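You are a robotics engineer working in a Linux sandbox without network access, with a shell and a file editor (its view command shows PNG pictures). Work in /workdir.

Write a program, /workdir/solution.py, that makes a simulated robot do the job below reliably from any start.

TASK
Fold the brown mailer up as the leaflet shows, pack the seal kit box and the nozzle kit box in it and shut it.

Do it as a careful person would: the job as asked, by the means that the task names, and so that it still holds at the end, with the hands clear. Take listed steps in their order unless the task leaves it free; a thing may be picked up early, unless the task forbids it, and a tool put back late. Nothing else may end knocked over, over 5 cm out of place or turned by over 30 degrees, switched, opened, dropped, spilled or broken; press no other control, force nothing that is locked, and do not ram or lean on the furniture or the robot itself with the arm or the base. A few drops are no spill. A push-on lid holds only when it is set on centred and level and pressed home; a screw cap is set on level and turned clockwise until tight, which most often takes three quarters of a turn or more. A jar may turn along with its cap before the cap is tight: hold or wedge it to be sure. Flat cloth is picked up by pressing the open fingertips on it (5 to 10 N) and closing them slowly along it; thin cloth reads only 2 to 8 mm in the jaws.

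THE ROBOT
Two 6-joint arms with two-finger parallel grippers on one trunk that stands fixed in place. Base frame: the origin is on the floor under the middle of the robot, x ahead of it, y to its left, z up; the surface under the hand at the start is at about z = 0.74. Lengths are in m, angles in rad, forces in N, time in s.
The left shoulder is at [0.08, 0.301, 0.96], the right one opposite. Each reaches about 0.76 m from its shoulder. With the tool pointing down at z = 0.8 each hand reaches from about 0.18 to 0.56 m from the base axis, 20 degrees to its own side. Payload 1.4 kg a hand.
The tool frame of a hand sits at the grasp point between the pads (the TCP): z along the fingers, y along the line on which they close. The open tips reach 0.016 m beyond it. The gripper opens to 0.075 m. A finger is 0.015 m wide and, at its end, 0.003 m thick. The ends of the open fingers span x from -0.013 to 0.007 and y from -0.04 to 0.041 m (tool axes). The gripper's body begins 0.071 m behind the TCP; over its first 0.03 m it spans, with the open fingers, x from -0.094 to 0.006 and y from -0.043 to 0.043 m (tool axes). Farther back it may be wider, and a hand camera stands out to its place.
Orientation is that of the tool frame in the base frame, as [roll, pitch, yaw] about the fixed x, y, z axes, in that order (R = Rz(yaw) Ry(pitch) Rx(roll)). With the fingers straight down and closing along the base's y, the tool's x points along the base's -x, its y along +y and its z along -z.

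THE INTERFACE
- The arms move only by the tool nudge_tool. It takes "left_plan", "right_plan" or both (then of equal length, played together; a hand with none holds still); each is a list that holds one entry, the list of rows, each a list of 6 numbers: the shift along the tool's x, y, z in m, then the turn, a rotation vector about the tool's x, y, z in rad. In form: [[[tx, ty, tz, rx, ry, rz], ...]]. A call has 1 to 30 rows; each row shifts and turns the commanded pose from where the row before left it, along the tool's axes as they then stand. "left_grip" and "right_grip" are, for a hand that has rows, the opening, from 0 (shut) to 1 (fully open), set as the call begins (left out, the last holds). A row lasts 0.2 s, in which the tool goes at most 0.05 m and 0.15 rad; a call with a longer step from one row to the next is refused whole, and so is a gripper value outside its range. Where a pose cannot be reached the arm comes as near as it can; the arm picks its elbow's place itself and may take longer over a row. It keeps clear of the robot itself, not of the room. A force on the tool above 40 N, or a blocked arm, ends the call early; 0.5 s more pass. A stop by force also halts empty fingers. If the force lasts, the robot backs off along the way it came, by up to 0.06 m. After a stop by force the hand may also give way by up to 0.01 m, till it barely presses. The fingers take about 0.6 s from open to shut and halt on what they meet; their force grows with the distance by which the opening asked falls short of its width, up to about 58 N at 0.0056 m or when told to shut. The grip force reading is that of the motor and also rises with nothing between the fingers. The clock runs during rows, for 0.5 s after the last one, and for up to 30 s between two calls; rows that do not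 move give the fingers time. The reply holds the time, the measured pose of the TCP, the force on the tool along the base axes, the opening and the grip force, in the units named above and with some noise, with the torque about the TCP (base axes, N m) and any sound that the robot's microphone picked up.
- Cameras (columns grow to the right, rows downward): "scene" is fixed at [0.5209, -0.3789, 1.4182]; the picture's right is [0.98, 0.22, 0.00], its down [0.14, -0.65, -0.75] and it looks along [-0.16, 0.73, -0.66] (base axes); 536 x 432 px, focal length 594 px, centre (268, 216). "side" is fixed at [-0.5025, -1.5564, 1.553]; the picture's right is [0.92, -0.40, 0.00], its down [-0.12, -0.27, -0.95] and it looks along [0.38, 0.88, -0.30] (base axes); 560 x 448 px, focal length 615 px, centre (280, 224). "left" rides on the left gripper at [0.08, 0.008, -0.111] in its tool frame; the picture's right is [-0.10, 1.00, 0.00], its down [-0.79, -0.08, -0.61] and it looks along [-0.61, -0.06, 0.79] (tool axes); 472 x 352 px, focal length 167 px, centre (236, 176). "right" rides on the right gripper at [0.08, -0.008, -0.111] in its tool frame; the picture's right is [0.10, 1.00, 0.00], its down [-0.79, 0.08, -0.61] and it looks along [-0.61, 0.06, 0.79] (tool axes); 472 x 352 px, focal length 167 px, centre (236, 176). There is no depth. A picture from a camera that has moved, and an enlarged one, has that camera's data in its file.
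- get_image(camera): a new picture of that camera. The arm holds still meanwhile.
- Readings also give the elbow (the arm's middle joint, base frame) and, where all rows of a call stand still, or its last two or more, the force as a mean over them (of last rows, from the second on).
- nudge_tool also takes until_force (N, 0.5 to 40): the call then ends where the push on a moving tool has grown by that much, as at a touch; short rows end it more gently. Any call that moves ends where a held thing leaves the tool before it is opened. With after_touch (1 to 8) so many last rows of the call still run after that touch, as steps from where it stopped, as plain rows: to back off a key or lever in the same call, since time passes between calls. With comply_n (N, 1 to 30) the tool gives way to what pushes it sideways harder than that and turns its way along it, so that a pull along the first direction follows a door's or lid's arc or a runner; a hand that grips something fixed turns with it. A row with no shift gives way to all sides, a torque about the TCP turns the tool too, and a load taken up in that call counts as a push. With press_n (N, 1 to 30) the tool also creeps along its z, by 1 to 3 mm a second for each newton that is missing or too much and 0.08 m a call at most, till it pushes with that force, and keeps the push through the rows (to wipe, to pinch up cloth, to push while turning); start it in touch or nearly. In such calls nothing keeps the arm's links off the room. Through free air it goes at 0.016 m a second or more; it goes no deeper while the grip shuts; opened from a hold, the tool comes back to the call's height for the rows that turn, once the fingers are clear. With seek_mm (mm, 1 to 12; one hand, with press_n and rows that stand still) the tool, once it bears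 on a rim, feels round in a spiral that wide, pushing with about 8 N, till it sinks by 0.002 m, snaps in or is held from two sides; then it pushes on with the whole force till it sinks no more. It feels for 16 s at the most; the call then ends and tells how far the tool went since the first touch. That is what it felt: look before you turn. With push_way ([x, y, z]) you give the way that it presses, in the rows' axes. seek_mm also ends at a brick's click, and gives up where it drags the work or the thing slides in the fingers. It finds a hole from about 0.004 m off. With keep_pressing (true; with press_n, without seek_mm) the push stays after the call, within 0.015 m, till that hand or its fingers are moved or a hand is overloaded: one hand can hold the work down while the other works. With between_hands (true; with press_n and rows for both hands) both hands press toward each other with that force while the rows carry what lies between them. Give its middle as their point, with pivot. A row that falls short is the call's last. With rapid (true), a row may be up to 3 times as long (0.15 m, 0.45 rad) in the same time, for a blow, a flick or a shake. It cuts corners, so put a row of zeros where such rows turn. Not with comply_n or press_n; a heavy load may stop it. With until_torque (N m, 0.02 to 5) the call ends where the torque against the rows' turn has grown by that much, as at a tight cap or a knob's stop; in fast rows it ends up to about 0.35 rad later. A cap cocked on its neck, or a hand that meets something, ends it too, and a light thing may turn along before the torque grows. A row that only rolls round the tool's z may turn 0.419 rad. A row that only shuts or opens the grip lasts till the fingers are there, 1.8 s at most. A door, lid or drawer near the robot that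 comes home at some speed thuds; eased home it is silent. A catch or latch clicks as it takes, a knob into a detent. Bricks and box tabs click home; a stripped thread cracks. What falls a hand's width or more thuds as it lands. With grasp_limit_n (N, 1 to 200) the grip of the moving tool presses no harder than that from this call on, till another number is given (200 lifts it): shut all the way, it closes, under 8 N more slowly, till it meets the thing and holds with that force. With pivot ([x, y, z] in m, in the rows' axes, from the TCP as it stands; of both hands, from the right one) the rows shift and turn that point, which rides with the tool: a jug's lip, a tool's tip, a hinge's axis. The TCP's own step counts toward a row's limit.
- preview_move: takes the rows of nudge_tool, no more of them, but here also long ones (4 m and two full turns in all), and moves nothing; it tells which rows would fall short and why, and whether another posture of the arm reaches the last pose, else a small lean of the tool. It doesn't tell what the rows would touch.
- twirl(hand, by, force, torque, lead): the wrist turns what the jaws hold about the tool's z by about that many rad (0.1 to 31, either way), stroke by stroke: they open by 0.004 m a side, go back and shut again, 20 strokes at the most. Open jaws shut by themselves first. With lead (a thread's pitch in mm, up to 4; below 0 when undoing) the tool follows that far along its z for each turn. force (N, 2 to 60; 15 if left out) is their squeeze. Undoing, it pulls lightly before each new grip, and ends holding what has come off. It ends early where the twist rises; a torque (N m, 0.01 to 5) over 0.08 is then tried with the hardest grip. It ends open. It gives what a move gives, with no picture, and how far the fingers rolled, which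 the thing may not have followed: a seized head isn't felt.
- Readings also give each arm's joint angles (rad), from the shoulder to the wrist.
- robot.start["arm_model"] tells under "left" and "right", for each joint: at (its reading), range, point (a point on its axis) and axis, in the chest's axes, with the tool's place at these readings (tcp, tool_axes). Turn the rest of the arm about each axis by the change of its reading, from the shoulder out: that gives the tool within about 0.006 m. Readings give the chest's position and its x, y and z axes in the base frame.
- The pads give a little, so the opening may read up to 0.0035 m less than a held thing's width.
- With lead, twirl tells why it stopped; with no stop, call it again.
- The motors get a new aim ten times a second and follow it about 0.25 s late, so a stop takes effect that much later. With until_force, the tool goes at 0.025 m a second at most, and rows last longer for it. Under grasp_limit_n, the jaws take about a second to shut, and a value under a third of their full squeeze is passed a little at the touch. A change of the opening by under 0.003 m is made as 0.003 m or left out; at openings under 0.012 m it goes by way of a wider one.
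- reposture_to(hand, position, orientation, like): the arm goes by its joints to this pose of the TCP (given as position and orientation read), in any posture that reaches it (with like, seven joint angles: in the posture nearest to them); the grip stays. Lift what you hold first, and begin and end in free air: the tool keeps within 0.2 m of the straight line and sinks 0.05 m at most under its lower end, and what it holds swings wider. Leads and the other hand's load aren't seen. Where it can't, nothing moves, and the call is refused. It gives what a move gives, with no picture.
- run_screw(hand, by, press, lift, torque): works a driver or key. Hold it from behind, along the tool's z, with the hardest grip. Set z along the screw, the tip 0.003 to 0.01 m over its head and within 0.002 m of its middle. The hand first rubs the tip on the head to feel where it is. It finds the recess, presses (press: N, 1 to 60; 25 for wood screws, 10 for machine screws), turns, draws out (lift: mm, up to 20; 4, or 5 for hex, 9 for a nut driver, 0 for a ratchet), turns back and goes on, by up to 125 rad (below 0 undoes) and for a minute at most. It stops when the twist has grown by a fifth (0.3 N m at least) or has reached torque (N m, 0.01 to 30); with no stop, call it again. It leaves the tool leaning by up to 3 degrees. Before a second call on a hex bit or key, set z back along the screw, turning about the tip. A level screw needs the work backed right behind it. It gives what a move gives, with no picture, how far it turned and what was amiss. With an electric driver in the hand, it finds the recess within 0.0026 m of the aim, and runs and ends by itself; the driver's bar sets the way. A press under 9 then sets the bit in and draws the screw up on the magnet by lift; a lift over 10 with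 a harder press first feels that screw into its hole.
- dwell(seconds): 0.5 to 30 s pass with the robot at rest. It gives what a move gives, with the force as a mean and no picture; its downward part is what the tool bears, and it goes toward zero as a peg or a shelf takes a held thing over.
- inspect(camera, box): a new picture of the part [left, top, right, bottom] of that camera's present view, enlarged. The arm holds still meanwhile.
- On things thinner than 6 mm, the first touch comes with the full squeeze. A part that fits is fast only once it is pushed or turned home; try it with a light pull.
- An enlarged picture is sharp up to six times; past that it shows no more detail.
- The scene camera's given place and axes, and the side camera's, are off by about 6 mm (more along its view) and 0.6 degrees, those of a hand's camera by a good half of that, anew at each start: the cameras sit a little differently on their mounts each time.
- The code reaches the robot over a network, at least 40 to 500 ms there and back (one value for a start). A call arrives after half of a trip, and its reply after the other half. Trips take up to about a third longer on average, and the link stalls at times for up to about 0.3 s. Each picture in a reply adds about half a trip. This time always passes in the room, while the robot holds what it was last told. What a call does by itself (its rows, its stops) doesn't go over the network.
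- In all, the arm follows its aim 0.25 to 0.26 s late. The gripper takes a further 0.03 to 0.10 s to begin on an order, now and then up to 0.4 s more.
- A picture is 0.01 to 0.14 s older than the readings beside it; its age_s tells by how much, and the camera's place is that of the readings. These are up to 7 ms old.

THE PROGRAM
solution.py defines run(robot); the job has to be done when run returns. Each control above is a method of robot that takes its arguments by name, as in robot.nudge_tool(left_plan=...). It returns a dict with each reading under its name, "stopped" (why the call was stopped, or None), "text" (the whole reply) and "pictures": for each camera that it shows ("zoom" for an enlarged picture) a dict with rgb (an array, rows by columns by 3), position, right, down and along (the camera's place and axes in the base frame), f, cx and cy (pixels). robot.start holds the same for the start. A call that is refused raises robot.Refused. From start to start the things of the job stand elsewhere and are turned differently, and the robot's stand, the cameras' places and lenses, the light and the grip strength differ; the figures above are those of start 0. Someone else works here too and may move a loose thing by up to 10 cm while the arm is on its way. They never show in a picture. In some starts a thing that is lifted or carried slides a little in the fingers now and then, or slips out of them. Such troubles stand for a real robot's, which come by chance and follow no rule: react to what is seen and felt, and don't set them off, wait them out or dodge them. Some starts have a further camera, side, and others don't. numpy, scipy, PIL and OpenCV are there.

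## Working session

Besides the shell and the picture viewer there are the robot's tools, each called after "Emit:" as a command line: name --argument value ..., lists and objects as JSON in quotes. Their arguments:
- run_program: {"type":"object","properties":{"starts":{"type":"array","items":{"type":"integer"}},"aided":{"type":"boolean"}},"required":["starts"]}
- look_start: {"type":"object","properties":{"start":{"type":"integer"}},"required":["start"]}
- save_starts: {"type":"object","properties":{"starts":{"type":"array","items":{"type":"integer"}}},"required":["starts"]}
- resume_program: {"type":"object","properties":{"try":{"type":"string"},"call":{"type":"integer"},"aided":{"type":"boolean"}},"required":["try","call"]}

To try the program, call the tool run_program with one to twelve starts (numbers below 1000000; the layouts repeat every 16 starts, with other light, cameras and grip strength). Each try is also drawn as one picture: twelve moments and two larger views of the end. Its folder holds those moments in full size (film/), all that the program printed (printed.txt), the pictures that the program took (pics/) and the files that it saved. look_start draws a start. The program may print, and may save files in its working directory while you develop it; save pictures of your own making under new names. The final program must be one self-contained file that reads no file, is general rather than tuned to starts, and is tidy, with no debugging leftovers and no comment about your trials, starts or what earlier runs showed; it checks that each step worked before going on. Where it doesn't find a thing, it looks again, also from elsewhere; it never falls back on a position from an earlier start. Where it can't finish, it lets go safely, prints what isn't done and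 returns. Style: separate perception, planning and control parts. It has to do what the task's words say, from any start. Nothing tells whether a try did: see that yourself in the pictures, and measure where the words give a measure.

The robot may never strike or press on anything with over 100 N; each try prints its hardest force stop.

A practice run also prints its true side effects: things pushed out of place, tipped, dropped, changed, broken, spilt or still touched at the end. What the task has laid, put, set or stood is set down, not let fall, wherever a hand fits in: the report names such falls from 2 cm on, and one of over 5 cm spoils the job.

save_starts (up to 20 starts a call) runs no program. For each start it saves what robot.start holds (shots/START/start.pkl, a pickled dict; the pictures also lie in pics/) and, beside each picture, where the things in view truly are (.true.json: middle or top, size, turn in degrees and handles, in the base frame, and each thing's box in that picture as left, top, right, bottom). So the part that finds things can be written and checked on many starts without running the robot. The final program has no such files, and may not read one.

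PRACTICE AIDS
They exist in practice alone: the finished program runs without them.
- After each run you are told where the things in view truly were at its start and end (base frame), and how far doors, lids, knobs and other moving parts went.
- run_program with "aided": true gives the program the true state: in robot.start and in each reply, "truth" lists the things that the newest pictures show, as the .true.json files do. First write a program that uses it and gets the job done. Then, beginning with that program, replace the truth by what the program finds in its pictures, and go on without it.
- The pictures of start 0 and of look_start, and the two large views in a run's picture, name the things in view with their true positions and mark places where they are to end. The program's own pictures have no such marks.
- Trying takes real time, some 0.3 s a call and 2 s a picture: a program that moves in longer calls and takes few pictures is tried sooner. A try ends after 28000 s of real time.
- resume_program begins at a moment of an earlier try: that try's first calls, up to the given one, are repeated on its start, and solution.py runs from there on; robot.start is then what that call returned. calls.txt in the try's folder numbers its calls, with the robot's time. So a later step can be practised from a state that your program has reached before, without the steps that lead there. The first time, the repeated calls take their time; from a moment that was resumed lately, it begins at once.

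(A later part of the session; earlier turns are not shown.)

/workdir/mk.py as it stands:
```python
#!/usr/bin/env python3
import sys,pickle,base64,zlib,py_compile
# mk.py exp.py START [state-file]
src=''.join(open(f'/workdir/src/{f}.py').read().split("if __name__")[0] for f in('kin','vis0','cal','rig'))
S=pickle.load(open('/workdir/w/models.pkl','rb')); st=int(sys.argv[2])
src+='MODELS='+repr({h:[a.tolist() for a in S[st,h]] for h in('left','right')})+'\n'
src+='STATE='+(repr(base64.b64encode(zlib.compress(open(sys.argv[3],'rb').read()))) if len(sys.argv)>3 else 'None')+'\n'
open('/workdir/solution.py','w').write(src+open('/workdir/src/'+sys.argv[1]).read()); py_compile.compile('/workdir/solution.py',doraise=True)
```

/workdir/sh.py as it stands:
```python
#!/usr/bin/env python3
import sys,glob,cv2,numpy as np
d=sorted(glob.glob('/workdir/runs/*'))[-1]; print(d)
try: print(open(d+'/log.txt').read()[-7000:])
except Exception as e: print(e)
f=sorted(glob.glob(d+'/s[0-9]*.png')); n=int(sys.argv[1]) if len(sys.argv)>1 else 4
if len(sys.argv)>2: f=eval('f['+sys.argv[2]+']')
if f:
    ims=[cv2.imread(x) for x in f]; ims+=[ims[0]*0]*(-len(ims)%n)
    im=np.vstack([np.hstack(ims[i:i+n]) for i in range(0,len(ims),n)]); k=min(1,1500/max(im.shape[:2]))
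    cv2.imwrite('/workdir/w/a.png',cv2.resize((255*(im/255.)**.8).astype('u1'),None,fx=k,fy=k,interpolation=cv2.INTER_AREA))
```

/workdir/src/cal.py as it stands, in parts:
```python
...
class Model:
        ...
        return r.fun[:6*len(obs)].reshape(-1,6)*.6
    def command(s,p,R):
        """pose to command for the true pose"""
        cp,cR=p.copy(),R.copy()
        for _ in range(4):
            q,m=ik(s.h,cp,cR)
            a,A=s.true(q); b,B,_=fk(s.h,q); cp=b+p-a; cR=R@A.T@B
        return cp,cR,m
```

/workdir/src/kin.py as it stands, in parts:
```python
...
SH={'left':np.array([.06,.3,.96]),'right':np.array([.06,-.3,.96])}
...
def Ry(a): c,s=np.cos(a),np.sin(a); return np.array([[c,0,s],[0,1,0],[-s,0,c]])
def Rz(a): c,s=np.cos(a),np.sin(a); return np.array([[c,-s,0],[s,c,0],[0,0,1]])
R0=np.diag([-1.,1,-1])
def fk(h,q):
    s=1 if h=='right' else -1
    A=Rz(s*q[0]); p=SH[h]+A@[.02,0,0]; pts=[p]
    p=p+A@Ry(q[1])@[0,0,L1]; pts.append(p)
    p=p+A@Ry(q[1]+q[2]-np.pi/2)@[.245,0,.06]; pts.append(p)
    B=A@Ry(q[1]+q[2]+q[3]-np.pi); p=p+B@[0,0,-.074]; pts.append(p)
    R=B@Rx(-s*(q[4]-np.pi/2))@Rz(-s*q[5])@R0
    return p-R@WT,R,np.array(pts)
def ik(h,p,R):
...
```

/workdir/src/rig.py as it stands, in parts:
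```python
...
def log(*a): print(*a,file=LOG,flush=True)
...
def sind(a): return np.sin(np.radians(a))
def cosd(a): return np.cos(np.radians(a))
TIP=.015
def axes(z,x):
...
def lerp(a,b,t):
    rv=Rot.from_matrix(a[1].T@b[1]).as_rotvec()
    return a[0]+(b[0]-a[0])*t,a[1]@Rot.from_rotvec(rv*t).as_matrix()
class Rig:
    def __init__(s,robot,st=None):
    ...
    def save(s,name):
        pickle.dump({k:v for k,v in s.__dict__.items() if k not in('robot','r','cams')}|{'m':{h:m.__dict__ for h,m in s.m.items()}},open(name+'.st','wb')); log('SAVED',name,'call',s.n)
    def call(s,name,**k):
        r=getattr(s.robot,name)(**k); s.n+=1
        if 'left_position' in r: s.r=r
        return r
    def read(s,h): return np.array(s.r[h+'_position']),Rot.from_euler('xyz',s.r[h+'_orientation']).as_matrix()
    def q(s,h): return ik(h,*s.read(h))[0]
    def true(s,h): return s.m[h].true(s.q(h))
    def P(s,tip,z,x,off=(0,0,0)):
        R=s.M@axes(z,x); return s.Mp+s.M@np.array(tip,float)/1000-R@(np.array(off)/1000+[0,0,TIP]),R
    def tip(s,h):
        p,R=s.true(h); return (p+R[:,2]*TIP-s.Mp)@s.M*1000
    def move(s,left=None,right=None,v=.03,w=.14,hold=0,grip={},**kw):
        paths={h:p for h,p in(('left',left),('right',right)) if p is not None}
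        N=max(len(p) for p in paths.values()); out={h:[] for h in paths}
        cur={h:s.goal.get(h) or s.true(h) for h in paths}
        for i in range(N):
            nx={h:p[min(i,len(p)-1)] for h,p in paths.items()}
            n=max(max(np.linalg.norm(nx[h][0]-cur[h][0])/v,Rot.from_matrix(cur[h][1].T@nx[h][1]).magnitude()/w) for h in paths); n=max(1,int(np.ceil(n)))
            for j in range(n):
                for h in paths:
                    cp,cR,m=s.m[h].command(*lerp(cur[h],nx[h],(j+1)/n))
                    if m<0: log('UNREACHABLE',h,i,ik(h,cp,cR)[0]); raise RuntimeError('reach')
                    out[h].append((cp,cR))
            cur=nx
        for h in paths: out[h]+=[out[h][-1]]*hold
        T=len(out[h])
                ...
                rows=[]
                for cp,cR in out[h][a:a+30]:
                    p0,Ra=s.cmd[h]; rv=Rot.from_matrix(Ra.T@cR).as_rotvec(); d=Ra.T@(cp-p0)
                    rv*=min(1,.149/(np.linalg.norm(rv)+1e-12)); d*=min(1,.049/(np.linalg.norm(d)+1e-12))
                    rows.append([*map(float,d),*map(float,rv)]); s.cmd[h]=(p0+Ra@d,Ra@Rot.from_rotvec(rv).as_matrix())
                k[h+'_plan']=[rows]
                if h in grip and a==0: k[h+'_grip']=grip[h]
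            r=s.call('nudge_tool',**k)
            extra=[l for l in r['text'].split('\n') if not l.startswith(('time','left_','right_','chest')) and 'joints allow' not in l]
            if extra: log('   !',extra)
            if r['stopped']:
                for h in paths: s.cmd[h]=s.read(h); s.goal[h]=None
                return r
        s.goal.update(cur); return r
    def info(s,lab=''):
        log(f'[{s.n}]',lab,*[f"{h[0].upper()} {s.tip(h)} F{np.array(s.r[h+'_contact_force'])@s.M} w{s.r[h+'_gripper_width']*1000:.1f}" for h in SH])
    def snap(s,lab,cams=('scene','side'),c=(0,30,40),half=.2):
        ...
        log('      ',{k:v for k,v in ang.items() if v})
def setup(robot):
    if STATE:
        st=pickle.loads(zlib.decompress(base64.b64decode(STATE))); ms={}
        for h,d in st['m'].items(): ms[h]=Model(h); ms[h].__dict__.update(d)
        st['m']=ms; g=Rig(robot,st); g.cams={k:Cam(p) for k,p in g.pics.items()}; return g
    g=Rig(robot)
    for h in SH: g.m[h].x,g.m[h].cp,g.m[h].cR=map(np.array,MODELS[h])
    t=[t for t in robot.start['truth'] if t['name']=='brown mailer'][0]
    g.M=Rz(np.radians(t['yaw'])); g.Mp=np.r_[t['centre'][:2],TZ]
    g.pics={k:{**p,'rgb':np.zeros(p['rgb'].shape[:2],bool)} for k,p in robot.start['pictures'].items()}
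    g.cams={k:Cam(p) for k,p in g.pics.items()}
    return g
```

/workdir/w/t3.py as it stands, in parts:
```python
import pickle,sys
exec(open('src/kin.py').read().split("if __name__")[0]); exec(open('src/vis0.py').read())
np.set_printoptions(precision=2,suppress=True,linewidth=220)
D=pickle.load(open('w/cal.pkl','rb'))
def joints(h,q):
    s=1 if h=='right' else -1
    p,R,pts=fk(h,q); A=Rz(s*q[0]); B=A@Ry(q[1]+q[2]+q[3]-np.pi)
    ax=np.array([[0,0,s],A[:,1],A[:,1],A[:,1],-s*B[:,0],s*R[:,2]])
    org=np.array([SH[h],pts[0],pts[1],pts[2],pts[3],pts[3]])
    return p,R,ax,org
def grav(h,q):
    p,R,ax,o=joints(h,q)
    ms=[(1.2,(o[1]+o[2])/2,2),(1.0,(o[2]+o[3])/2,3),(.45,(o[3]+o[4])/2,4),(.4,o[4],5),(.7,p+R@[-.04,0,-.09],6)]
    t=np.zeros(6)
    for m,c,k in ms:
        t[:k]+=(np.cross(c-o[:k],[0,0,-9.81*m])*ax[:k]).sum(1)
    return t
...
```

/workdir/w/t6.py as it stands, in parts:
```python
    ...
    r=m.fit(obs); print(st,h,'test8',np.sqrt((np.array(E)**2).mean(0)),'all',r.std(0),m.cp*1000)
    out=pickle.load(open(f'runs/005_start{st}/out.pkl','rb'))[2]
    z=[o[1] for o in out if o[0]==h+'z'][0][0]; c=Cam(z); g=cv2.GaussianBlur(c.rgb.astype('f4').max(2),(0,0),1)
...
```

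View /workdir/w/a.png

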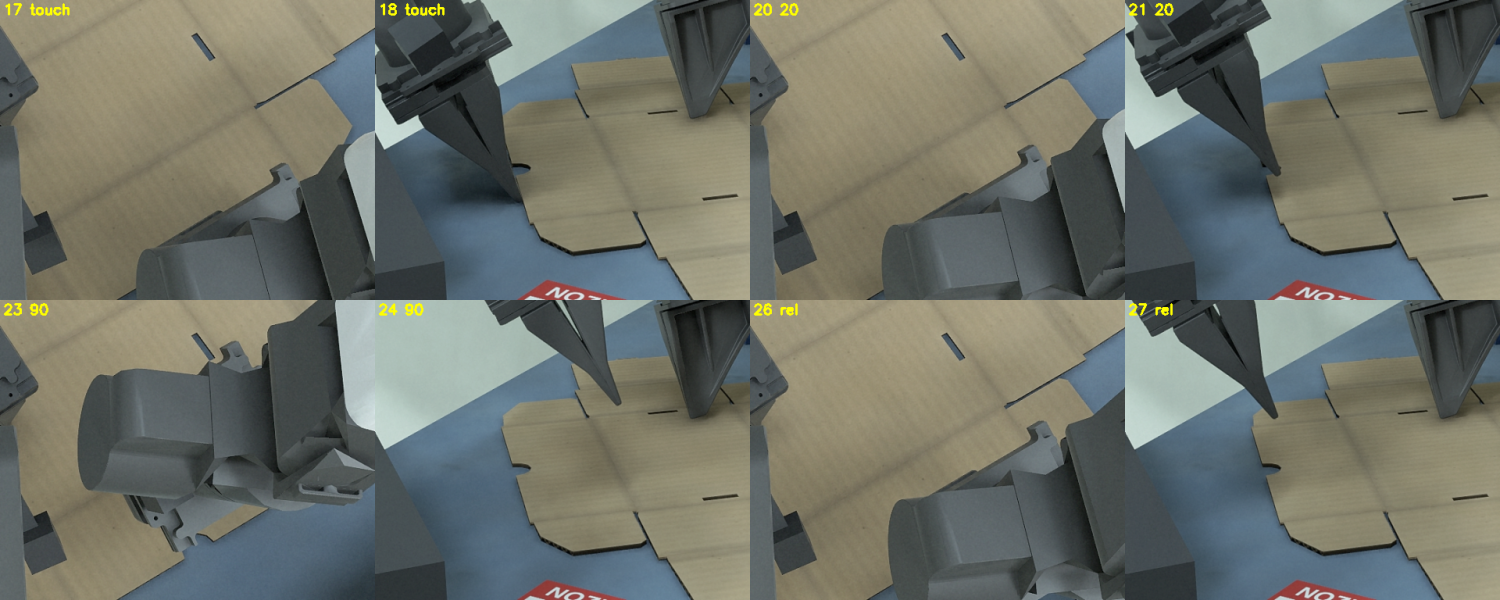

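```bash
cd /workdir; sed -i 's/^TIP=.015/TIP=.016/' src/rig.py; cat > src/x3.py <<'E'
def run(robot):
    g=setup(robot); P=g.P
    g.move(left=[P((-60,20,-16),(.3,.2,-1),(0,-1,0))],right=[P((45,-130,20),(0,.5,-1),(1,0,0))])
    for tilt,push in ((25,14),(45,14),(10,14)):
        Z=(0,sind(tilt),-cosd(tilt))
        g.move(right=[P((45,-135,60),Z,(1,0,0)),P((45,-122,15),Z,(1,0,0))])
        g.move(right=[P((45,-122,-3),Z,(1,0,0))],v=.006)
        g.move(right=[P((45,-114+push,-3),Z,(1,0,0))],v=.006,hold=2)
        g.snap(f't{tilt}',('side',),c=(45,-110,10),half=.04)
        for z in (0,3,6,10):
            g.move(right=[P((45,-114+push,z),Z,(1,0,0))],v=.002,hold=1); g.snap(f'z{z}',('side',),c=(45,-110,10),half=.04)
        g.move(right=[P((45,-125,20),Z,(1,0,0))],v=.01)
E
./mk.py x3.py 9 runs/006_start9/down.st
```

```text
(no output)
```

Emit:
resume_program --try "runs/006_start9" --call 10 --aided true

```text
start 9: the program ran to its end; ended at 52 s after 40 calls; force stops 0; side effects: spares mailer is still touched; picture: runs/007_start9/film.png
truly, at the start (base frame, m): brown mailer middle [0.389, -0.088, 0.741], turned -99.0 degrees; seal kit box middle [0.572, 0.161, 0.75], turned -174.0 degrees; brown mailer inside top [0.393, -0.089, 0.743], turned -99.0 degrees; nozzle kit box middle [0.255, -0.316, 0.75], turned -52.0 degrees; brown mailer right wall top middle [0.365, -0.241, 0.741], turned to -0.0 degrees (shut 90.0, open 0.0); brown mailer right inner wall middle [0.36, -0.275, 0.741], turned to -0.0 degrees (shut 90.0, open 0.0); brown mailer right front ear middle [0.292, -0.182, 0.741], turned to -0.0 degrees (shut 90.0, open 0.0); brown mailer right outer wall middle [0.371, -0.207, 0.741], turned to -0.0 degrees (shut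 90.0, open 0.0); brown mailer right back ear middle [0.453, -0.207, 0.741], turned to 0.0 degrees (shut 90.0, open 0.0); brown mailer front wall middle [0.308, -0.075, 0.741], turned to 0.0 degrees (shut 90.0, open 0.0); inlet valve middle [0.182, -0.37, 0.753], turned -135.0 degrees; inlet valve middle [0.224, -0.412, 0.753], turned -110.0 degrees; brown mailer back wall middle [0.471, -0.101, 0.741], turned to -0.0 degrees (shut 90.0, open 0.0); inlet valve middle [0.267, -0.455, 0.753], turned -85.0 degrees; brown mailer right lid wing middle [0.536, -0.213, 0.741], turned to 0.0 degrees (shut 90.0, open 0.0); brown mailer left front ear middle [0.325, 0.031, 0.741], turned to -0.0 degrees (shut 90.0, open 0.0)
truly, at the end (base frame, m): brown mailer middle [0.396, -0.092, 0.741], turned -96.0 degrees; seal kit box middle [0.572, 0.161, 0.75], turned -174.0 degrees; brown mailer inside top [0.4, -0.092, 0.743], turned -96.0 degrees; nozzle kit box middle [0.255, -0.316, 0.75], turned -52.0 degrees; brown mailer left outer wall middle [0.408, 0.028, 0.742], turned to 0.0 degrees (shut 90.0, open 0.0); brown mailer left back ear middle [0.488, 0.007, 0.742], turned to 0.0 degrees (shut 90.0, open 0.0); brown mailer back wall middle [0.478, -0.1, 0.741], turned to 0.0 degrees (shut 90.0, open 0.0); brown mailer left wall top middle [0.412, 0.062, 0.742], turned to -0.0 degrees (shut 90.0, open 0.0); brown mailer left front ear middle [0.326, 0.024, 0.742], turned to 0.0 degrees (shut 90.0, open 0.0); brown mailer front wall middle [0.313, -0.083, 0.742], turned to 0.0 degrees (shut 90.0, open 0.0); brown mailer left inner wall middle [0.415, 0.096, 0.742], turned to -0.0 degrees (shut 90.0, open 0.0); brown mailer right front ear middle [0.303, -0.19, 0.742], turned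 to -0.0 degrees (shut 90.0, open 0.0); brown mailer left lid wing middle [0.569, -0.009, 0.742], turned to 0.0 degrees (shut 90.0, open 0.0); brown mailer lid middle [0.559, -0.109, 0.742], turned to -0.0 degrees (shut 90.0, open 0.0); brown mailer right back ear middle [0.466, -0.207, 0.742], turned to 0.0 degrees (shut 90.0, open 0.0); brown mailer right outer wall middle [0.383, -0.211, 0.741], turned to -0.0 degrees (shut 90.0, open 0.0)
truly, parts that move: brown mailer right wall top turns from 90 (shut) to 0 (open) degrees: -0 at the start, -0 to -0 on the way, -0 at the end; brown mailer right inner wall turns from 90 (shut) to 0 (open) degrees: -0 at the start, -0 to -0 on the way, -0 at the end; brown mailer right front ear turns from 90 (shut) to 0 (open) degrees: -0 at the start, -0 to -0 on the way, -0 at the end; brown mailer right outer wall turns from 90 (shut) to 0 (open) degrees: -0 at the start, -0 to -0 on the way, -0 at the end; brown mailer right back ear turns from 90 (shut) to 0 (open) degrees: 0 at the start, 0 to 0 on the way, 0 at the end; brown mailer front wall turns from 90 (shut) to 0 (open) degrees: 0 at the start, 0 to 0 on the way, 0 at the end; brown mailer back wall turns from 90 (shut) to 0 (open) degrees: -0 at the start, -0 to -0 on the way, 0 at the end; brown mailer right lid wing turns from 90 (shut) to 0 (open) degrees: 0 at the start, 0 to 0 on the way, 0 at the end
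```

```bash
cd /workdir; ./sh.py 5
```

```text
/workdir/runs/007_start9
[14] t25 L [-58.4  21.1   2.7] F[-1.2 -1.4  6.1] w0.0 R [  44.3 -119.4   -0.6] F[ -2.2 -13.3  14.7] w0.0
       {'M': (0.0, 0.0, 1.0, -99.0, 0)}
[16] z0 L [-56.7  23.8   3.1] F[-2.2 -1.7  3.9] w0.0 R [  45.7 -106.3    1.2] F[ 1.6 -0.6  0.2] w0.0
       {'M': (2.0, 6.0, 1.0, -96.0, 0)}
[18] z3 L [-56.6  23.8   3. ] F[-1.1 -1.3  6.7] w0.0 R [  45.8 -106.1    1.2] F[-0.1 -1.1  0.5] w0.0
       {'M': (3.0, 7.0, 1.0, -96.0, 0)}
[20] z6 L [-56.5  23.9   2.9] F[-1.4 -0.8  5.7] w0.0 R [  45.9 -106.     1.7] F[-0.7 -0.  -0.9] w0.0
       {'M': (3.0, 7.0, 1.0, -96.0, 0)}
[22] z10 L [-56.5  23.9   3. ] F[-0.6 -2.   6.9] w0.0 R [  45.3 -104.1    5.7] F[-0.2 -0.4 -1.2] w0.0
       {'M': (3.0, 7.0, 1.0, -96.0, 0)}
   ! ["right hand out of reach, approached as far as the arm can: row 3 (row 3: the arm would meet the robot's body; short by 0.005 m and 0.052 rad)"]
   ! ["right hand out of reach, approached as far as the arm can: row 3 (row 3: the arm would meet the robot's body; short by 0.004 m and 0.0 rad)"]
[27] t45 L [-56.4  23.9   3. ] F[-2.4 -1.8  6.4] w0.0 R [  45.4 -112.1   49.6] F[-0.6 -1.   1.1] w0.0
       {'M': (3.0, 7.0, 1.0, -96.0, 0)}
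[29] z0 L [-56.4  23.9   3. ] F[-1.2 -0.9  7. ] w0.0 R [  45.7 -112.2   49.8] F[-1.5 -0.1  0.1] w0.0
       {'M': (3.0, 7.0, 1.0, -96.0, 0)}
[31] z3 L [-56.4  23.9   3. ] F[-1.9 -1.1  6.9] w0.0 R [  47.  -112.6   52.7] F[-2.8  0.1 -3.2] w0.0
       {'M': (3.0, 8.0, 1.0, -96.0, 0)}
[33] z6 L [-56.4  23.9   3. ] F[-1.8 -0.8  6.7] w0.0 R [  47.5 -112.    55. ] F[-1.  -0.4 -1.7] w0.0
       {'M': (3.0, 8.0, 1.0, -96.0, 0)}
[35] z10 L [-56.3  23.9   3. ] F[-1.6 -2.3  6.2] w0.0 R [  47.5 -111.5   59.7] F[-0.9  0.6 -0.5] w0.0
       {'M': (3.0, 8.0, 1.0, -96.0, 0)}
[40] t10 L [-56.3  23.9   2.9] F[-2.  -1.3  6.7] w0.0 R [  47.  -112.3   48. ] F[-0.3 -0.9  0.5] w0.0
       {'M': (3.0, 8.0, 1.0, -96.0, 0)}
[42] z0 L [-56.2  23.9   2.9] F[-1.8 -1.8  6.3] w0.0 R [  47.6 -112.1   48.3] F[ 0.7 -0.5 -0.5] w0.0
       {'M': (3.0, 8.0, 1.0, -96.0, 0)}
[44] z3 L [-56.2  23.9   2.9] F[-1.9 -1.2  6.5] w0.0 R [  47.7 -111.8   50.7] F[-0.  -0.5 -1.3] w0.0
       {'M': (3.0, 8.0, 1.0, -96.0, 0)}
[46] z6 L [-56.1  23.9   2.9] F[-1.6 -0.8  7. ] w0.0 R [  47.7 -111.8   54. ] F[-0.2 -0.4 -1.4] w0.0
       {'M': (3.0, 8.0, 1.0, -96.0, 0)}
[48] z10 L [-56.1  23.9   2.9] F[-1.6 -1.7  6.7] w0.0 R [  47.3 -111.3   58. ] F[ 0.9 -0.5 -1.2] w0.0
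       {'M': (3.0, 8.0, 1.0, -96.0, 0)}
```

View /workdir/w/a.png

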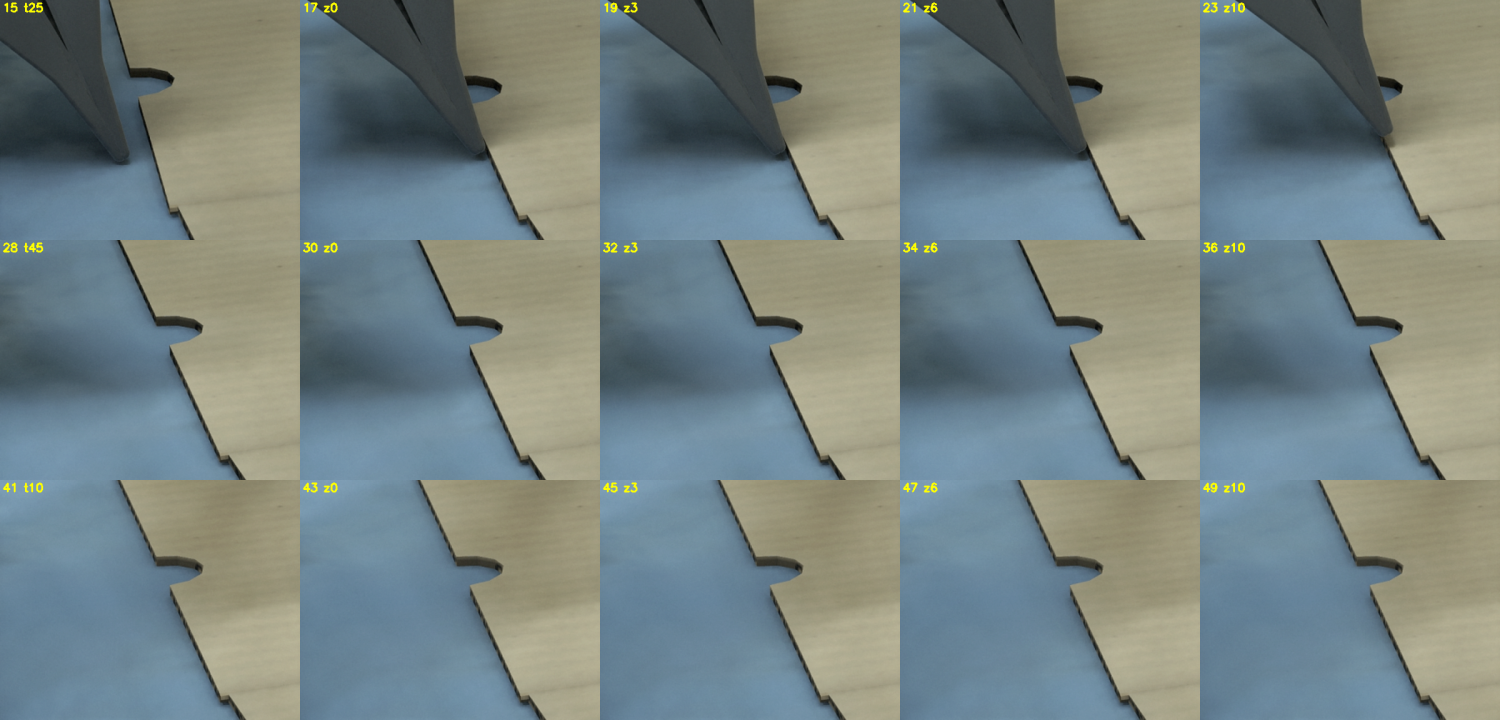

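```bash
cd /workdir; cat > src/x4.py <<'E'
def run(robot):
    g=setup(robot); P=g.P; out=[]
    rng=np.random.default_rng(0)
    def rec(h):
        r=g.call('dwell',seconds=1.); out.append((h,ik(h,*g.cmd[h])[0],g.q(h),r[h+'_contact_force'],r[h+'_moment']))
    g.move(left=[P((-60,20,150),(.3,.2,-1),(0,-1,0))],right=[P((150,-150,60),(0,0,-1),(1,0,0))])
    for Z in ((0,0,-1),(-.5,.5,-1)):
        g.move(right=[P((150,-150,30),Z,(1,0,0)),P((150,-150,5),Z,(1,0,0))]); rec('right')
        for d in ((0,0,-8),(0,0,-16),(0,0,-24),(8,0,-24),(-8,0,-24),(0,8,-24),(0,-8,-24),(0,0,-16),(0,0,-8)):
            g.move(right=[P(np.array((150,-150,0))+d,Z,(1,0,0))],v=.01); rec('right'); g.info(d)
    g.move(right=[P((150,-150,200),(0,0,-1),(1,0,0))])
    pickle.dump(out,open('out.pkl','wb'))
    def prev(h,p,R):
        p0,Ra=g.cmd[h]
        t=robot.preview_move(**{h+'_plan':[[[*map(float,Ra.T@(p-p0)),*map(float,Rot.from_matrix(Ra.T@R).as_rotvec())]]]})['text']
        return t
    h='right'
    for name,R in (('cam back',R0),('cam left',Rz(-np.pi/2)@R0)):
      for y in (-.05,):
        for z in (.76,.80,.84,.88,.92):
            g.goal={}
            g.move(right=[(np.array([.33,y,.95]),R)]) if z==.76 else 0
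            g.move(right=[(np.array([.33,y,z]),R)])
            log(name,y,z,prev(h,g.cmd[h][0]-[.33,0,0],g.cmd[h][1])[30:170])
      g.move(right=[(np.array([.33,y,.95]),R)])
E
./mk.py x4.py 9 runs/006_start9/down.st
```

```text
(no output)
```

Emit:
resume_program --try "runs/006_start9" --call 10

```text
start 9: the program crashed; ended at 44 s after 21 calls; force stops 5, the hardest at 52 N; side effects: none; picture: runs/008_start9/film.png
truly, at the start (base frame, m): brown mailer middle [0.389, -0.088, 0.741], turned -99.0 degrees; seal kit box middle [0.572, 0.161, 0.75], turned -174.0 degrees; brown mailer inside top [0.393, -0.089, 0.743], turned -99.0 degrees; nozzle kit box middle [0.255, -0.316, 0.75], turned -52.0 degrees; brown mailer right wall top middle [0.365, -0.241, 0.741], turned to -0.0 degrees (shut 90.0, open 0.0); brown mailer right inner wall middle [0.36, -0.275, 0.741], turned to -0.0 degrees (shut 90.0, open 0.0); brown mailer right front ear middle [0.292, -0.182, 0.741], turned to -0.0 degrees (shut 90.0, open 0.0); brown mailer right outer wall middle [0.371, -0.207, 0.741], turned to -0.0 degrees (shut 90.0, open 0.0); brown mailer right back ear middle [0.453, -0.207, 0.741], turned to 0.0 degrees (shut 90.0, open 0.0); brown mailer front wall middle [0.308, -0.075, 0.741], turned to 0.0 degrees (shut 90.0, open 0.0); inlet valve middle [0.182, -0.37, 0.753], turned -135.0 degrees; inlet valve middle [0.224, -0.412, 0.753], turned -110.0 degrees; brown mailer back wall middle [0.471, -0.101, 0.741], turned to -0.0 degrees (shut 90.0, open 0.0); inlet valve middle [0.267, -0.455, 0.753], turned -85.0 degrees; brown mailer right lid wing middle [0.536, -0.213, 0.741], turned to 0.0 degrees (shut 90.0, open 0.0); brown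 mailer left front ear middle [0.325, 0.031, 0.741], turned to -0.0 degrees (shut 90.0, open 0.0)
truly, at the end (base frame, m): brown mailer middle [0.389, -0.088, 0.742], turned -99.0 degrees; seal kit box middle [0.572, 0.161, 0.75], turned -174.0 degrees; brown mailer inside top [0.393, -0.089, 0.743], turned -99.0 degrees; nozzle kit box middle [0.255, -0.316, 0.75], turned -52.0 degrees; brown mailer right front ear middle [0.292, -0.182, 0.742], turned to -0.0 degrees (shut 90.0, open 0.0); port cap middle [0.141, -0.315, 0.751], turned -135.0 degrees; inlet valve middle [0.182, -0.37, 0.753], turned -135.0 degrees; brown mailer right wall top middle [0.365, -0.241, 0.742], turned to -0.0 degrees (shut 90.0, open 0.0); brown mailer right inner wall middle [0.36, -0.275, 0.742], turned to -0.0 degrees (shut 90.0, open 0.0); brown mailer right outer wall middle [0.371, -0.207, 0.742], turned to -0.0 degrees (shut 90.0, open 0.0); brown mailer left outer wall middle [0.408, 0.03, 0.742], turned to 0.0 degrees (shut 90.0, open 0.0); brown mailer front wall middle [0.308, -0.075, 0.742], turned to 0.0 degrees (shut 90.0, open 0.0); brown mailer left back ear middle [0.487, 0.005, 0.742], turned to 0.0 degrees (shut 90.0, open 0.0); brown mailer left wall top middle [0.413, 0.065, 0.742], turned to -0.0 degrees (shut 90.0, open 0.0); brown mailer back wall middle [0.471, -0.101, 0.742], turned to 0.0 degrees (shut 90.0, open 0.0); brown mailer left front ear middle [0.325, 0.031, 0.742], turned to 0.0 degrees (shut 90.0, open 0.0)
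truly, parts that move: brown mailer right wall top turns from 90 (shut) to 0 (open) degrees: -0 at the start, -0 to -0 on the way, -0 at the end; brown mailer right inner wall turns from 90 (shut) to 0 (open) degrees: -0 at the start, -0 to -0 on the way, -0 at the end; brown mailer right front ear turns from 90 (shut) to 0 (open) degrees: -0 at the start, -0 to -0 on the way, -0 at the end; brown mailer right outer wall turns from 90 (shut) to 0 (open) degrees: -0 at the start, -0 to -0 on the way, -0 at the end; brown mailer right back ear turns from 90 (shut) to 0 (open) degrees: 0 at the start, 0 to 0 on the way, 0 at the end; brown mailer front wall turns from 90 (shut) to 0 (open) degrees: 0 at the start, 0 to 0 on the way, 0 at the end; brown mailer back wall turns from 90 (shut) to 0 (open) degrees: -0 at the start, -0 to -0 on the way, 0 at the end; brown mailer right lid wing turns from 90 (shut) to 0 (open) degrees: 0 at the start, 0 to 0 on the way, 0 at the end
Traceback (most recent call last):
  File "solution.py", line 218, in run
    g.move(right=[P((150,-150,30),Z,(1,0,0)),P((150,-150,5),Z,(1,0,0))]); rec('right')
    ~~~~~~^^^^^^^^^^^^^^^^^^^^^^^^^^^^^^^^^^^^^^^^^^^^^^^^^^^^^^^^^^^^^^
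  File "solution.py", line 160, in move
    if m<0: log('UNREACHABLE',h,i,ik(h,cp,cR)[0]); raise RuntimeError('reach')
                                                   ^^^^^^^^^^^^^^^^^^^^^^^^^^^
RuntimeError: reach
```

```bash
cd /workdir; ./sh.py 5 | cut -c1-220 | sed 's/L \[.*R \[/R [/'; cat > w/t7.py <<'E'
import pickle,sys,glob
for f in('kin','vis0','cal'): exec(open(f'src/{f}.py').read().split("if __name__")[0])
src=open('w/t3.py').read(); exec(src[src.index('def joints'):src.index('def grav')])
np.set_printoptions(precision=2,suppress=True,linewidth=220)
out=pickle.load(open(sorted(glob.glob('runs/*'))[-1]+'/out.pkl','rb'))
A=[];B=[]
for h,qc,q,F,T in out:
    p,R,ax,o=joints(h,q); tau=(np.cross(p-o,F)*ax).sum(1)+ax@T
    A.append(q-qc);B.append(tau)
A=np.array(A);B=np.array(B); print(np.c_[A*1000,B])
for j in range(6): print(j,np.polyfit(A[:,j],B[:,j],1),np.corrcoef(A[:,j],B[:,j])[0,1])
E
python3 w/t7.py
```

```text
/workdir/runs/008_start9
[15] (0, 0, -8) R [ 151.1 -148.6   -1. ] F[ 0.7 -1.  13.1] w0.0
[17] (0, 0, -16) R [ 151.1 -148.7   -1.2] F[ 0.3 -2.3 27.8] w0.0
   ! ['stops so far: 1, the hardest at 43 N', 'stopped in row 1 (right hand): the force on the tool passed its limit at 43 N (the readings are from after the stop); the commanded pose is now the measured one']
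[19] (0, 0, -24) R [ 152.6 -149.9    0.8] F[-0.3 -0.   1.4] w0.0
   ! ['stops so far: 2, the hardest at 52 N', 'stopped in row 3 (right hand): the force on the tool passed its limit at 52 N (the readings are from after the stop); the commanded pose is now the measured one']
[21] (8, 0, -24) R [ 156.4 -152.8   -0.3] F[-1.   0.7  0.2] w0.0
   ! ['stops so far: 3, the hardest at 52 N', 'stopped in row 3 (right hand): the force on the tool passed its limit at 46 N (the readings are from after the stop); the commanded pose is now the measured one']
[23] (-8, 0, -24) R [ 156.1 -152.2    1.2] F[-0.   1.5  2.4] w0.0
   ! ['stops so far: 4, the hardest at 52 N', 'stopped in row 3 (right hand): the force on the tool passed its limit at 52 N (the readings are from after the stop); the commanded pose is now the measured one']
[25] (0, 8, -24) R [ 157.5 -153.8    1.3] F[-0.2 -0.   1.4] w0.0
   ! ['stops so far: 5, the hardest at 52 N', 'stopped in row 3 (right hand): the force on the tool passed its limit at 47 N (the readings are from after the stop); the commanded pose is now the measured one']
[27] (0, -8, -24) R [ 158.4 -153.8    1.5] F[-1.1  0.7  1.8] w0.0
   ! ['stops so far: 5, the hardest at 52 N']
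[29] (0, 0, -16) R [ 156.7 -153.5   -1.1] F[-2.5 -2.5 33.3] w0.0
   ! ['stops so far: 5, the hardest at 52 N']
[31] (0, 0, -8) R [ 156.5 -153.2   -0.9] F[-2.5  0.5 19.4] w0.0
UNREACHABLE right 0 [ 0.7 -0.2  3.1 -0.1  1.6 -0.8]
Traceback (most recent call last):
  File "/workdir/w/t7.py", line 5, in <module>
    out=pickle.load(open(sorted(glob.glob('runs/*'))[-1]+'/out.pkl','rb'))
                    ~~~~^^^^^^^^^^^^^^^^^^^^^^^^^^^^^^^^^^^^^^^^^^^^^^^^^
FileNotFoundError: [Errno 2] No such file or directory: 'runs/008_start9/out.pkl'
```

```bash
cd /workdir; sed -i 's/(150,-150,60)/(180,100,60)/; s/(150,-150,30)/(180,100,30)/; s/(150,-150,5)/(180,100,5)/; s/(150,-150,0)/(180,100,0)/; s/(150,-150,200)/(180,100,200)/; s/(-.5,.5,-1)/(-.4,.6,-1)/; s/; g.info(d)//' src/x4.py; ./mk.py x4.py 9 runs/006_start9/down.st
```

```text
(no output)
```

Emit:
resume_program --try "runs/006_start9" --call 10

```text
start 9: the program crashed; ended at 82 s after 54 calls; force stops 6, the hardest at 53 N; side effects: none; picture: runs/009_start9/film.png
truly, at the start (base frame, m): brown mailer middle [0.389, -0.088, 0.741], turned -99.0 degrees; seal kit box middle [0.572, 0.161, 0.75], turned -174.0 degrees; brown mailer inside top [0.393, -0.089, 0.743], turned -99.0 degrees; nozzle kit box middle [0.255, -0.316, 0.75], turned -52.0 degrees; brown mailer right wall top middle [0.365, -0.241, 0.741], turned to -0.0 degrees (shut 90.0, open 0.0); brown mailer right inner wall middle [0.36, -0.275, 0.741], turned to -0.0 degrees (shut 90.0, open 0.0); brown mailer right front ear middle [0.292, -0.182, 0.741], turned to -0.0 degrees (shut 90.0, open 0.0); brown mailer right outer wall middle [0.371, -0.207, 0.741], turned to -0.0 degrees (shut 90.0, open 0.0); brown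 mailer right back ear middle [0.453, -0.207, 0.741], turned to 0.0 degrees (shut 90.0, open 0.0); brown mailer front wall middle [0.308, -0.075, 0.741], turned to 0.0 degrees (shut 90.0, open 0.0); inlet valve middle [0.182, -0.37, 0.753], turned -135.0 degrees; inlet valve middle [0.224, -0.412, 0.753], turned -110.0 degrees; brown mailer back wall middle [0.471, -0.101, 0.741], turned to -0.0 degrees (shut 90.0, open 0.0); inlet valve middle [0.267, -0.455, 0.753], turned -85.0 degrees; brown mailer right lid wing middle [0.536, -0.213, 0.741], turned to 0.0 degrees (shut 90.0, open 0.0); brown mailer left front ear middle [0.325, 0.031, 0.741], turned to -0.0 degrees (shut 90.0, open 0.0)
truly, at the end (base frame, m): brown mailer middle [0.397, -0.091, 0.742], turned -96.0 degrees; seal kit box middle [0.572, 0.161, 0.75], turned -174.0 degrees; brown mailer inside top [0.401, -0.091, 0.743], turned -96.0 degrees; nozzle kit box middle [0.255, -0.316, 0.75], turned -52.0 degrees; brown mailer left outer wall middle [0.41, 0.028, 0.742], turned to -0.0 degrees (shut 90.0, open 0.0); brown mailer left back ear middle [0.49, 0.007, 0.742], turned to 0.0 degrees (shut 90.0, open 0.0); brown mailer left wall top middle [0.414, 0.063, 0.742], turned to -0.0 degrees (shut 90.0, open 0.0); brown mailer back wall middle [0.479, -0.1, 0.742], turned to 0.0 degrees (shut 90.0, open 0.0); brown mailer left front ear middle [0.328, 0.025, 0.742], turned to 0.0 degrees (shut 90.0, open 0.0); brown mailer front wall middle [0.314, -0.082, 0.742], turned to -0.1 degrees (shut 90.0, open 0.0); brown mailer left inner wall middle [0.418, 0.097, 0.742], turned to -0.0 degrees (shut 90.0, open 0.0); brown mailer left lid wing middle [0.571, -0.01, 0.742], turned to 0.0 degrees (shut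 90.0, open 0.0); brown mailer lid middle [0.56, -0.109, 0.742], turned to 0.0 degrees (shut 90.0, open 0.0); brown mailer right outer wall middle [0.383, -0.21, 0.742], turned to 0.0 degrees (shut 90.0, open 0.0); brown mailer right back ear middle [0.466, -0.207, 0.742], turned to 0.0 degrees (shut 90.0, open 0.0); brown mailer right front ear middle [0.304, -0.189, 0.742], turned to 0.0 degrees (shut 90.0, open 0.0)
truly, parts that move: brown mailer right wall top turns from 90 (shut) to 0 (open) degrees: -0 at the start, -0 to -0 on the way, -0 at the end; brown mailer right inner wall turns from 90 (shut) to 0 (open) degrees: -0 at the start, -0 to -0 on the way, -0 at the end; brown mailer right front ear turns from 90 (shut) to 0 (open) degrees: -0 at the start, -0 to -0 on the way, 0 at the end; brown mailer right outer wall turns from 90 (shut) to 0 (open) degrees: -0 at the start, -0 to -0 on the way, 0 at the end; brown mailer right back ear turns from 90 (shut) to 0 (open) degrees: 0 at the start, 0 to 0 on the way, 0 at the end; brown mailer front wall turns from 90 (shut) to 0 (open) degrees: 0 at the start, -0.1 to 0 on the way, -0.1 at the end; brown mailer back wall turns from 90 (shut) to 0 (open) degrees: -0 at the start, -0 to -0 on the way, 0 at the end; brown mailer right lid wing turns from 90 (shut) to 0 (open) degrees: 0 at the start, 0 to 0 on the way, 0 at the end
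Traceback (most recent call last):
  File "solution.py", line 232, in run
    g.move(right=[(np.array([.33,y,.95]),R)]) if z==.76 else 0
    ~~~~~~^^^^^^^^^^^^^^^^^^^^^^^^^^^^^^^^^^^
  File "solution.py", line 160, in move
    if m<0: log('UNREACHABLE',h,i,ik(h,cp,cR)[0]); raise RuntimeError('reach')
                                                   ^^^^^^^^^^^^^^^^^^^^^^^^^^^
RuntimeError: reach
```

```bash
cd /workdir; ./sh.py 5 | cut -c1-220 ; python3 w/t7.py
```

```text
/workdir/runs/009_start9
   ! ['stops so far: 1, the hardest at 42 N', 'stopped in row 1 (right hand): the force on the tool passed its limit at 42 N (the readings are from after the stop); the commanded pose is now the measured one']
   ! ['stops so far: 2, the hardest at 44 N', 'stopped in row 4 (right hand): the force on the tool passed its limit at 44 N (the readings are from after the stop); the commanded pose is now the measured one']
   ! ['stops so far: 3, the hardest at 46 N', 'stopped in row 3 (right hand): the force on the tool passed its limit at 46 N (the readings are from after the stop); the commanded pose is now the measured one']
   ! ['stops so far: 4, the hardest at 53 N', 'stopped in row 3 (right hand): the force on the tool passed its limit at 53 N (the readings are from after the stop); the commanded pose is now the measured one']
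   ! ['stops so far: 5, the hardest at 53 N', 'stopped in row 3 (right hand): the force on the tool passed its limit at 40 N (the readings are from after the stop); the commanded pose is now the measured one']
   ! ['stops so far: 6, the hardest at 53 N', 'stopped in row 2 (right hand): the force on the tool passed its limit at 42 N (the readings are from after the stop); the commanded pose is now the measured one']
   ! ['stops so far: 6, the hardest at 53 N']
   ! ['stops so far: 6, the hardest at 53 N']
   ! ['right hand out of reach, approached as far as the arm can: row 8 (row 8: the arm would meet the other arm; short by 0.023 m and 0.122 rad)', 'stops so far: 6, the hardest at 53 N']
   ! ['right hand out of reach, approached as far as the arm can: row 1 (row 1: the arm would meet the other arm; short by 0.025 m and 0.0 rad)', 'stops so far: 6, the hardest at 53 N']
cam back -0.05 0.76 ow 1 (row 1: the arm would meet the robot's body; short by 0.055 m and 0.0 rad; no clear posture reaches the last pose from here)
   ! ['right hand out of reach, approached as far as the arm can: row 1 (row 1: joint 4 at its end (1 is at the shoulder); short by 0.02 m and 0.052 rad)', 'stops so far: 6, the hardest at 53 N']
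cam back -0.05 0.8 ow 1 (row 1: the arm would meet the robot's body; short by 0.011 m and 0.0 rad; no clear posture reaches the last pose from here; it does wi
   ! ['right hand out of reach, approached as far as the arm can: row 1 (row 1: joint 4 at its end (1 is at the shoulder); short by 0.046 m and 0.14 rad)', 'stops so far: 6, the hardest at 53 N']
cam back -0.05 0.84 
   ! ['right hand out of reach, approached as far as the arm can: row 1 (row 1: joint 4 at its end (1 is at the shoulder); short by 0.048 m and 0.14 rad)', 'stops so far: 6, the hardest at 53 N']
cam back -0.05 0.88 
   ! ['right hand out of reach, approached as far as the arm can: row 1 (row 1: joint 4 at its end (1 is at the shoulder); short by 0.047 m and 0.14 rad)', 'stops so far: 6, the hardest at 53 N']
cam back -0.05 0.92 
   ! ['right hand out of reach, approached as far as the arm can: row 1 (row 1: joint 4 at its end (1 is at the shoulder); short by 0.027 m and 0.0 rad)', 'stops so far: 6, the hardest at 53 N']
UNREACHABLE right 0 [0.6 0.3 1.6 1.3 1.5 2.2]

[[  0.39  -2.56  -4.96   6.39   7.63   2.67  -0.04   0.01   0.16   0.16   0.05   0.03]
 [  0.34 -14.44  -8.87  18.46   8.83   2.68  -0.15  -1.63  -0.68   0.17   0.2    0.02]
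 [  0.35 -31.85 -14.59  41.65   8.82   2.68  -0.02  -2.67  -0.58   0.75   0.22   0.07]
 [ -0.1  -47.11 -20.51  66.33   9.73   4.3    0.12  -3.77  -0.8    1.11   0.19   0.17]
 [ 15.91 -43.05 -30.72  70.9    8.22  15.22   0.95  -4.29  -1.9    0.44   0.01   0.06]
 [-11.36 -50.67 -12.39  65.21  13.46  -1.69  -0.18  -3.08  -0.58   1.02   0.3    0.14]
 [  6.78 -49.32 -12.18  82.91  14.3   18.8    0.44  -3.09  -0.1    1.45   0.05   0.22]
 [ -1.82 -43.09 -30.76  49.88  14.52   7.69   0.01  -4.5   -2.26   0.19   0.33   0.04]
 [  1.86 -34.92  -6.67  32.2   13.98  11.44   0.11  -2.14  -0.09   0.93   0.16   0.15]
 [  2.24 -17.15  -3.57  11.28  14.02  10.83   0.2   -0.98   0.19   0.61   0.     0.16]
 [ -0.14  -8.83  -3.06   9.47   5.14  -0.08   0.26  -0.29  -0.26  -0.14  -0.09  -0.03]
 [ -0.67 -37.9    1.49  29.67   4.73  -1.11   0.09  -2.95   0.03  -0.03   0.06   0.02]
 [ -0.39 -67.32  14.45  35.32   4.97   0.56   0.22  -5.33   0.84   0.22   0.02   0.05]
 [  0.31   0.21  -0.44   0.17   0.16   0.27   0.22  -0.68  -0.19  -0.1   -0.09  -0.02]
 [ -0.33   0.19  -0.45   0.34  -0.18  -0.29   0.08  -0.52   0.28   0.12  -0.03   0.04]
 [  0.     0.38   0.11  -0.85  -1.69   1.09   0.05  -0.52   0.26   0.12   0.04   0.08]
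 [ -0.5    0.18  -0.38   0.12  -1.11   0.1    0.26  -0.35   0.28   0.16  -0.07   0.04]
 [  0.57   0.04   1.29  -3.26   0.16   0.07  -0.62  -0.41   0.47   0.19   0.32   0.02]
 [ -1.14  -0.06   0.17  -0.42  -3.15   0.63  -0.07  -0.45  -0.    -0.01   0.04   0.03]
 [ -4.   -43.2   19.11  12.58   9.92  -0.58   0.09  -4.43   1.57   0.54   0.11   0.1 ]]
0 [41.67  0.08] 0.6895079612699944
1 [72.96 -0.31] 0.944074139950009
2 [65.   0.2] 0.9503952917214724
3 [11.97  0.08] 0.7448847755738294
4 [9.85 0.03] 0.44673538962735876
5 [6.65 0.05] 0.594711488294956
```

```bash
cd /workdir; python3 - <<'E'
s=open('src/cal.py').read()
s=s.replace('''    def command(s,p,R):''','''    def command(s,p,R,F=np.zeros(3)):''').replace('''        return cp,cR,m
''','''        if F.any():
            cp,cR,_=fk(s.h,q+jac(s.h,q).T@F/KP)
        return cp,cR,m
KP=np.array([80,80,80,10,10,10.])
def jac(h,q):
    s=1 if h=='right' else -1
    p,R,pts=fk(h,q); A=Rz(s*q[0]); B=A@Ry(q[1]+q[2]+q[3]-np.pi)
    ax=np.array([[0,0,s],A[:,1],A[:,1],A[:,1],-s*B[:,0],s*R[:,2]])
    o=np.array([SH[h],pts[0],pts[1],pts[2],pts[3],pts[3]])
    return np.cross(ax,p+R[:,2]*.014-o).T
''')
open('src/cal.py','w').write(s)
s=open('src/rig.py').read()
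s=s.replace("a[1]@Rot.from_rotvec(rv*t).as_matrix()\n","a[1]@Rot.from_rotvec(rv*t).as_matrix(),(a[2] if len(a)>2 else 0)*(1-t)+(b[2] if len(b)>2 else np.zeros(3))*t\n")
s=s.replace("def P(s,tip,z,x,off=(0,0,0)):","def P(s,tip,z,x,F=(0,0,0),off=(0,0,0)):").replace("+[0,0,TIP]),R\n","+[0,0,TIP]),R,s.M@np.array(F,float)\n")
s=s.replace("/w) for h in paths); n=","/w,np.linalg.norm(lerp(cur[h],nx[h],1)[2]-lerp(cur[h],nx[h],0)[2])/4) for h in paths); n=")
s=s.replace("if r['stopped']:\n","if r['stopped'] or 'out of reach' in r['text']:\n").replace("('time','left_','right_','chest')","('time','left_','right_','chest','stops so')")
s=s.replace("for h in paths: s.cmd[h]=s.read(h); s.goal[h]=None\n","for h in paths: s.cmd[h]=s.read(h); s.goal[h]=None\n                if 'out of reach' in r['text']: raise RuntimeError('short')\n")
s=s.replace("def setup(robot):","""def run(robot):
    g=setup(robot)
    try: main(g,g.P)
    except RuntimeError as e: log('ABORT',e); g.snap('abort')
def setup(robot):""")
open('src/rig.py','w').write(s)
E
cat > src/x3.py <<'E'
def main(g,P):
    ZL=(0.2,-.3,-1); XL=(0,-1,0)
    ZL=(0,-.3,-1)
    g.move(left=[P((20,35,30),ZL,XL)],right=[P((25,-135,40),(0,.3,-1),(1,0,0))],grip={'left':1})
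    g.move(left=[P((20,35,3),ZL,XL),P((20,35,3),ZL,XL,(0,0,-18))],v=.01,hold=2); g.info('held')
    g.save('held')
    for tilt,push in ((20,5),):
        Z=(0,sind(tilt),-cosd(tilt))
        g.move(right=[P((25,-122,15),Z,(1,0,0))])
        g.move(right=[P((25,-122,0),Z,(1,0,0),(0,0,-2))],v=.006,hold=1); g.info('table')
        g.move(right=[P((25,-116,0),Z,(1,0,0),(0,0,-1)),P((25,-116,0),Z,(1,0,0),(0,push,-1))],v=.003,hold=2)
        g.snap(f't{tilt}',('side',),c=(25,-110,10),half=.05)
        for z in (2,4,7,10,15):
            g.move(right=[P((25,-116,z),Z,(1,0,0),(0,push,0))],v=.002,hold=1); g.snap(f'z{z}',('side',),c=(25,-110,10),half=.05)
E
./mk.py x3.py 9 runs/006_start9/down.st
```

```text
(no output)
```

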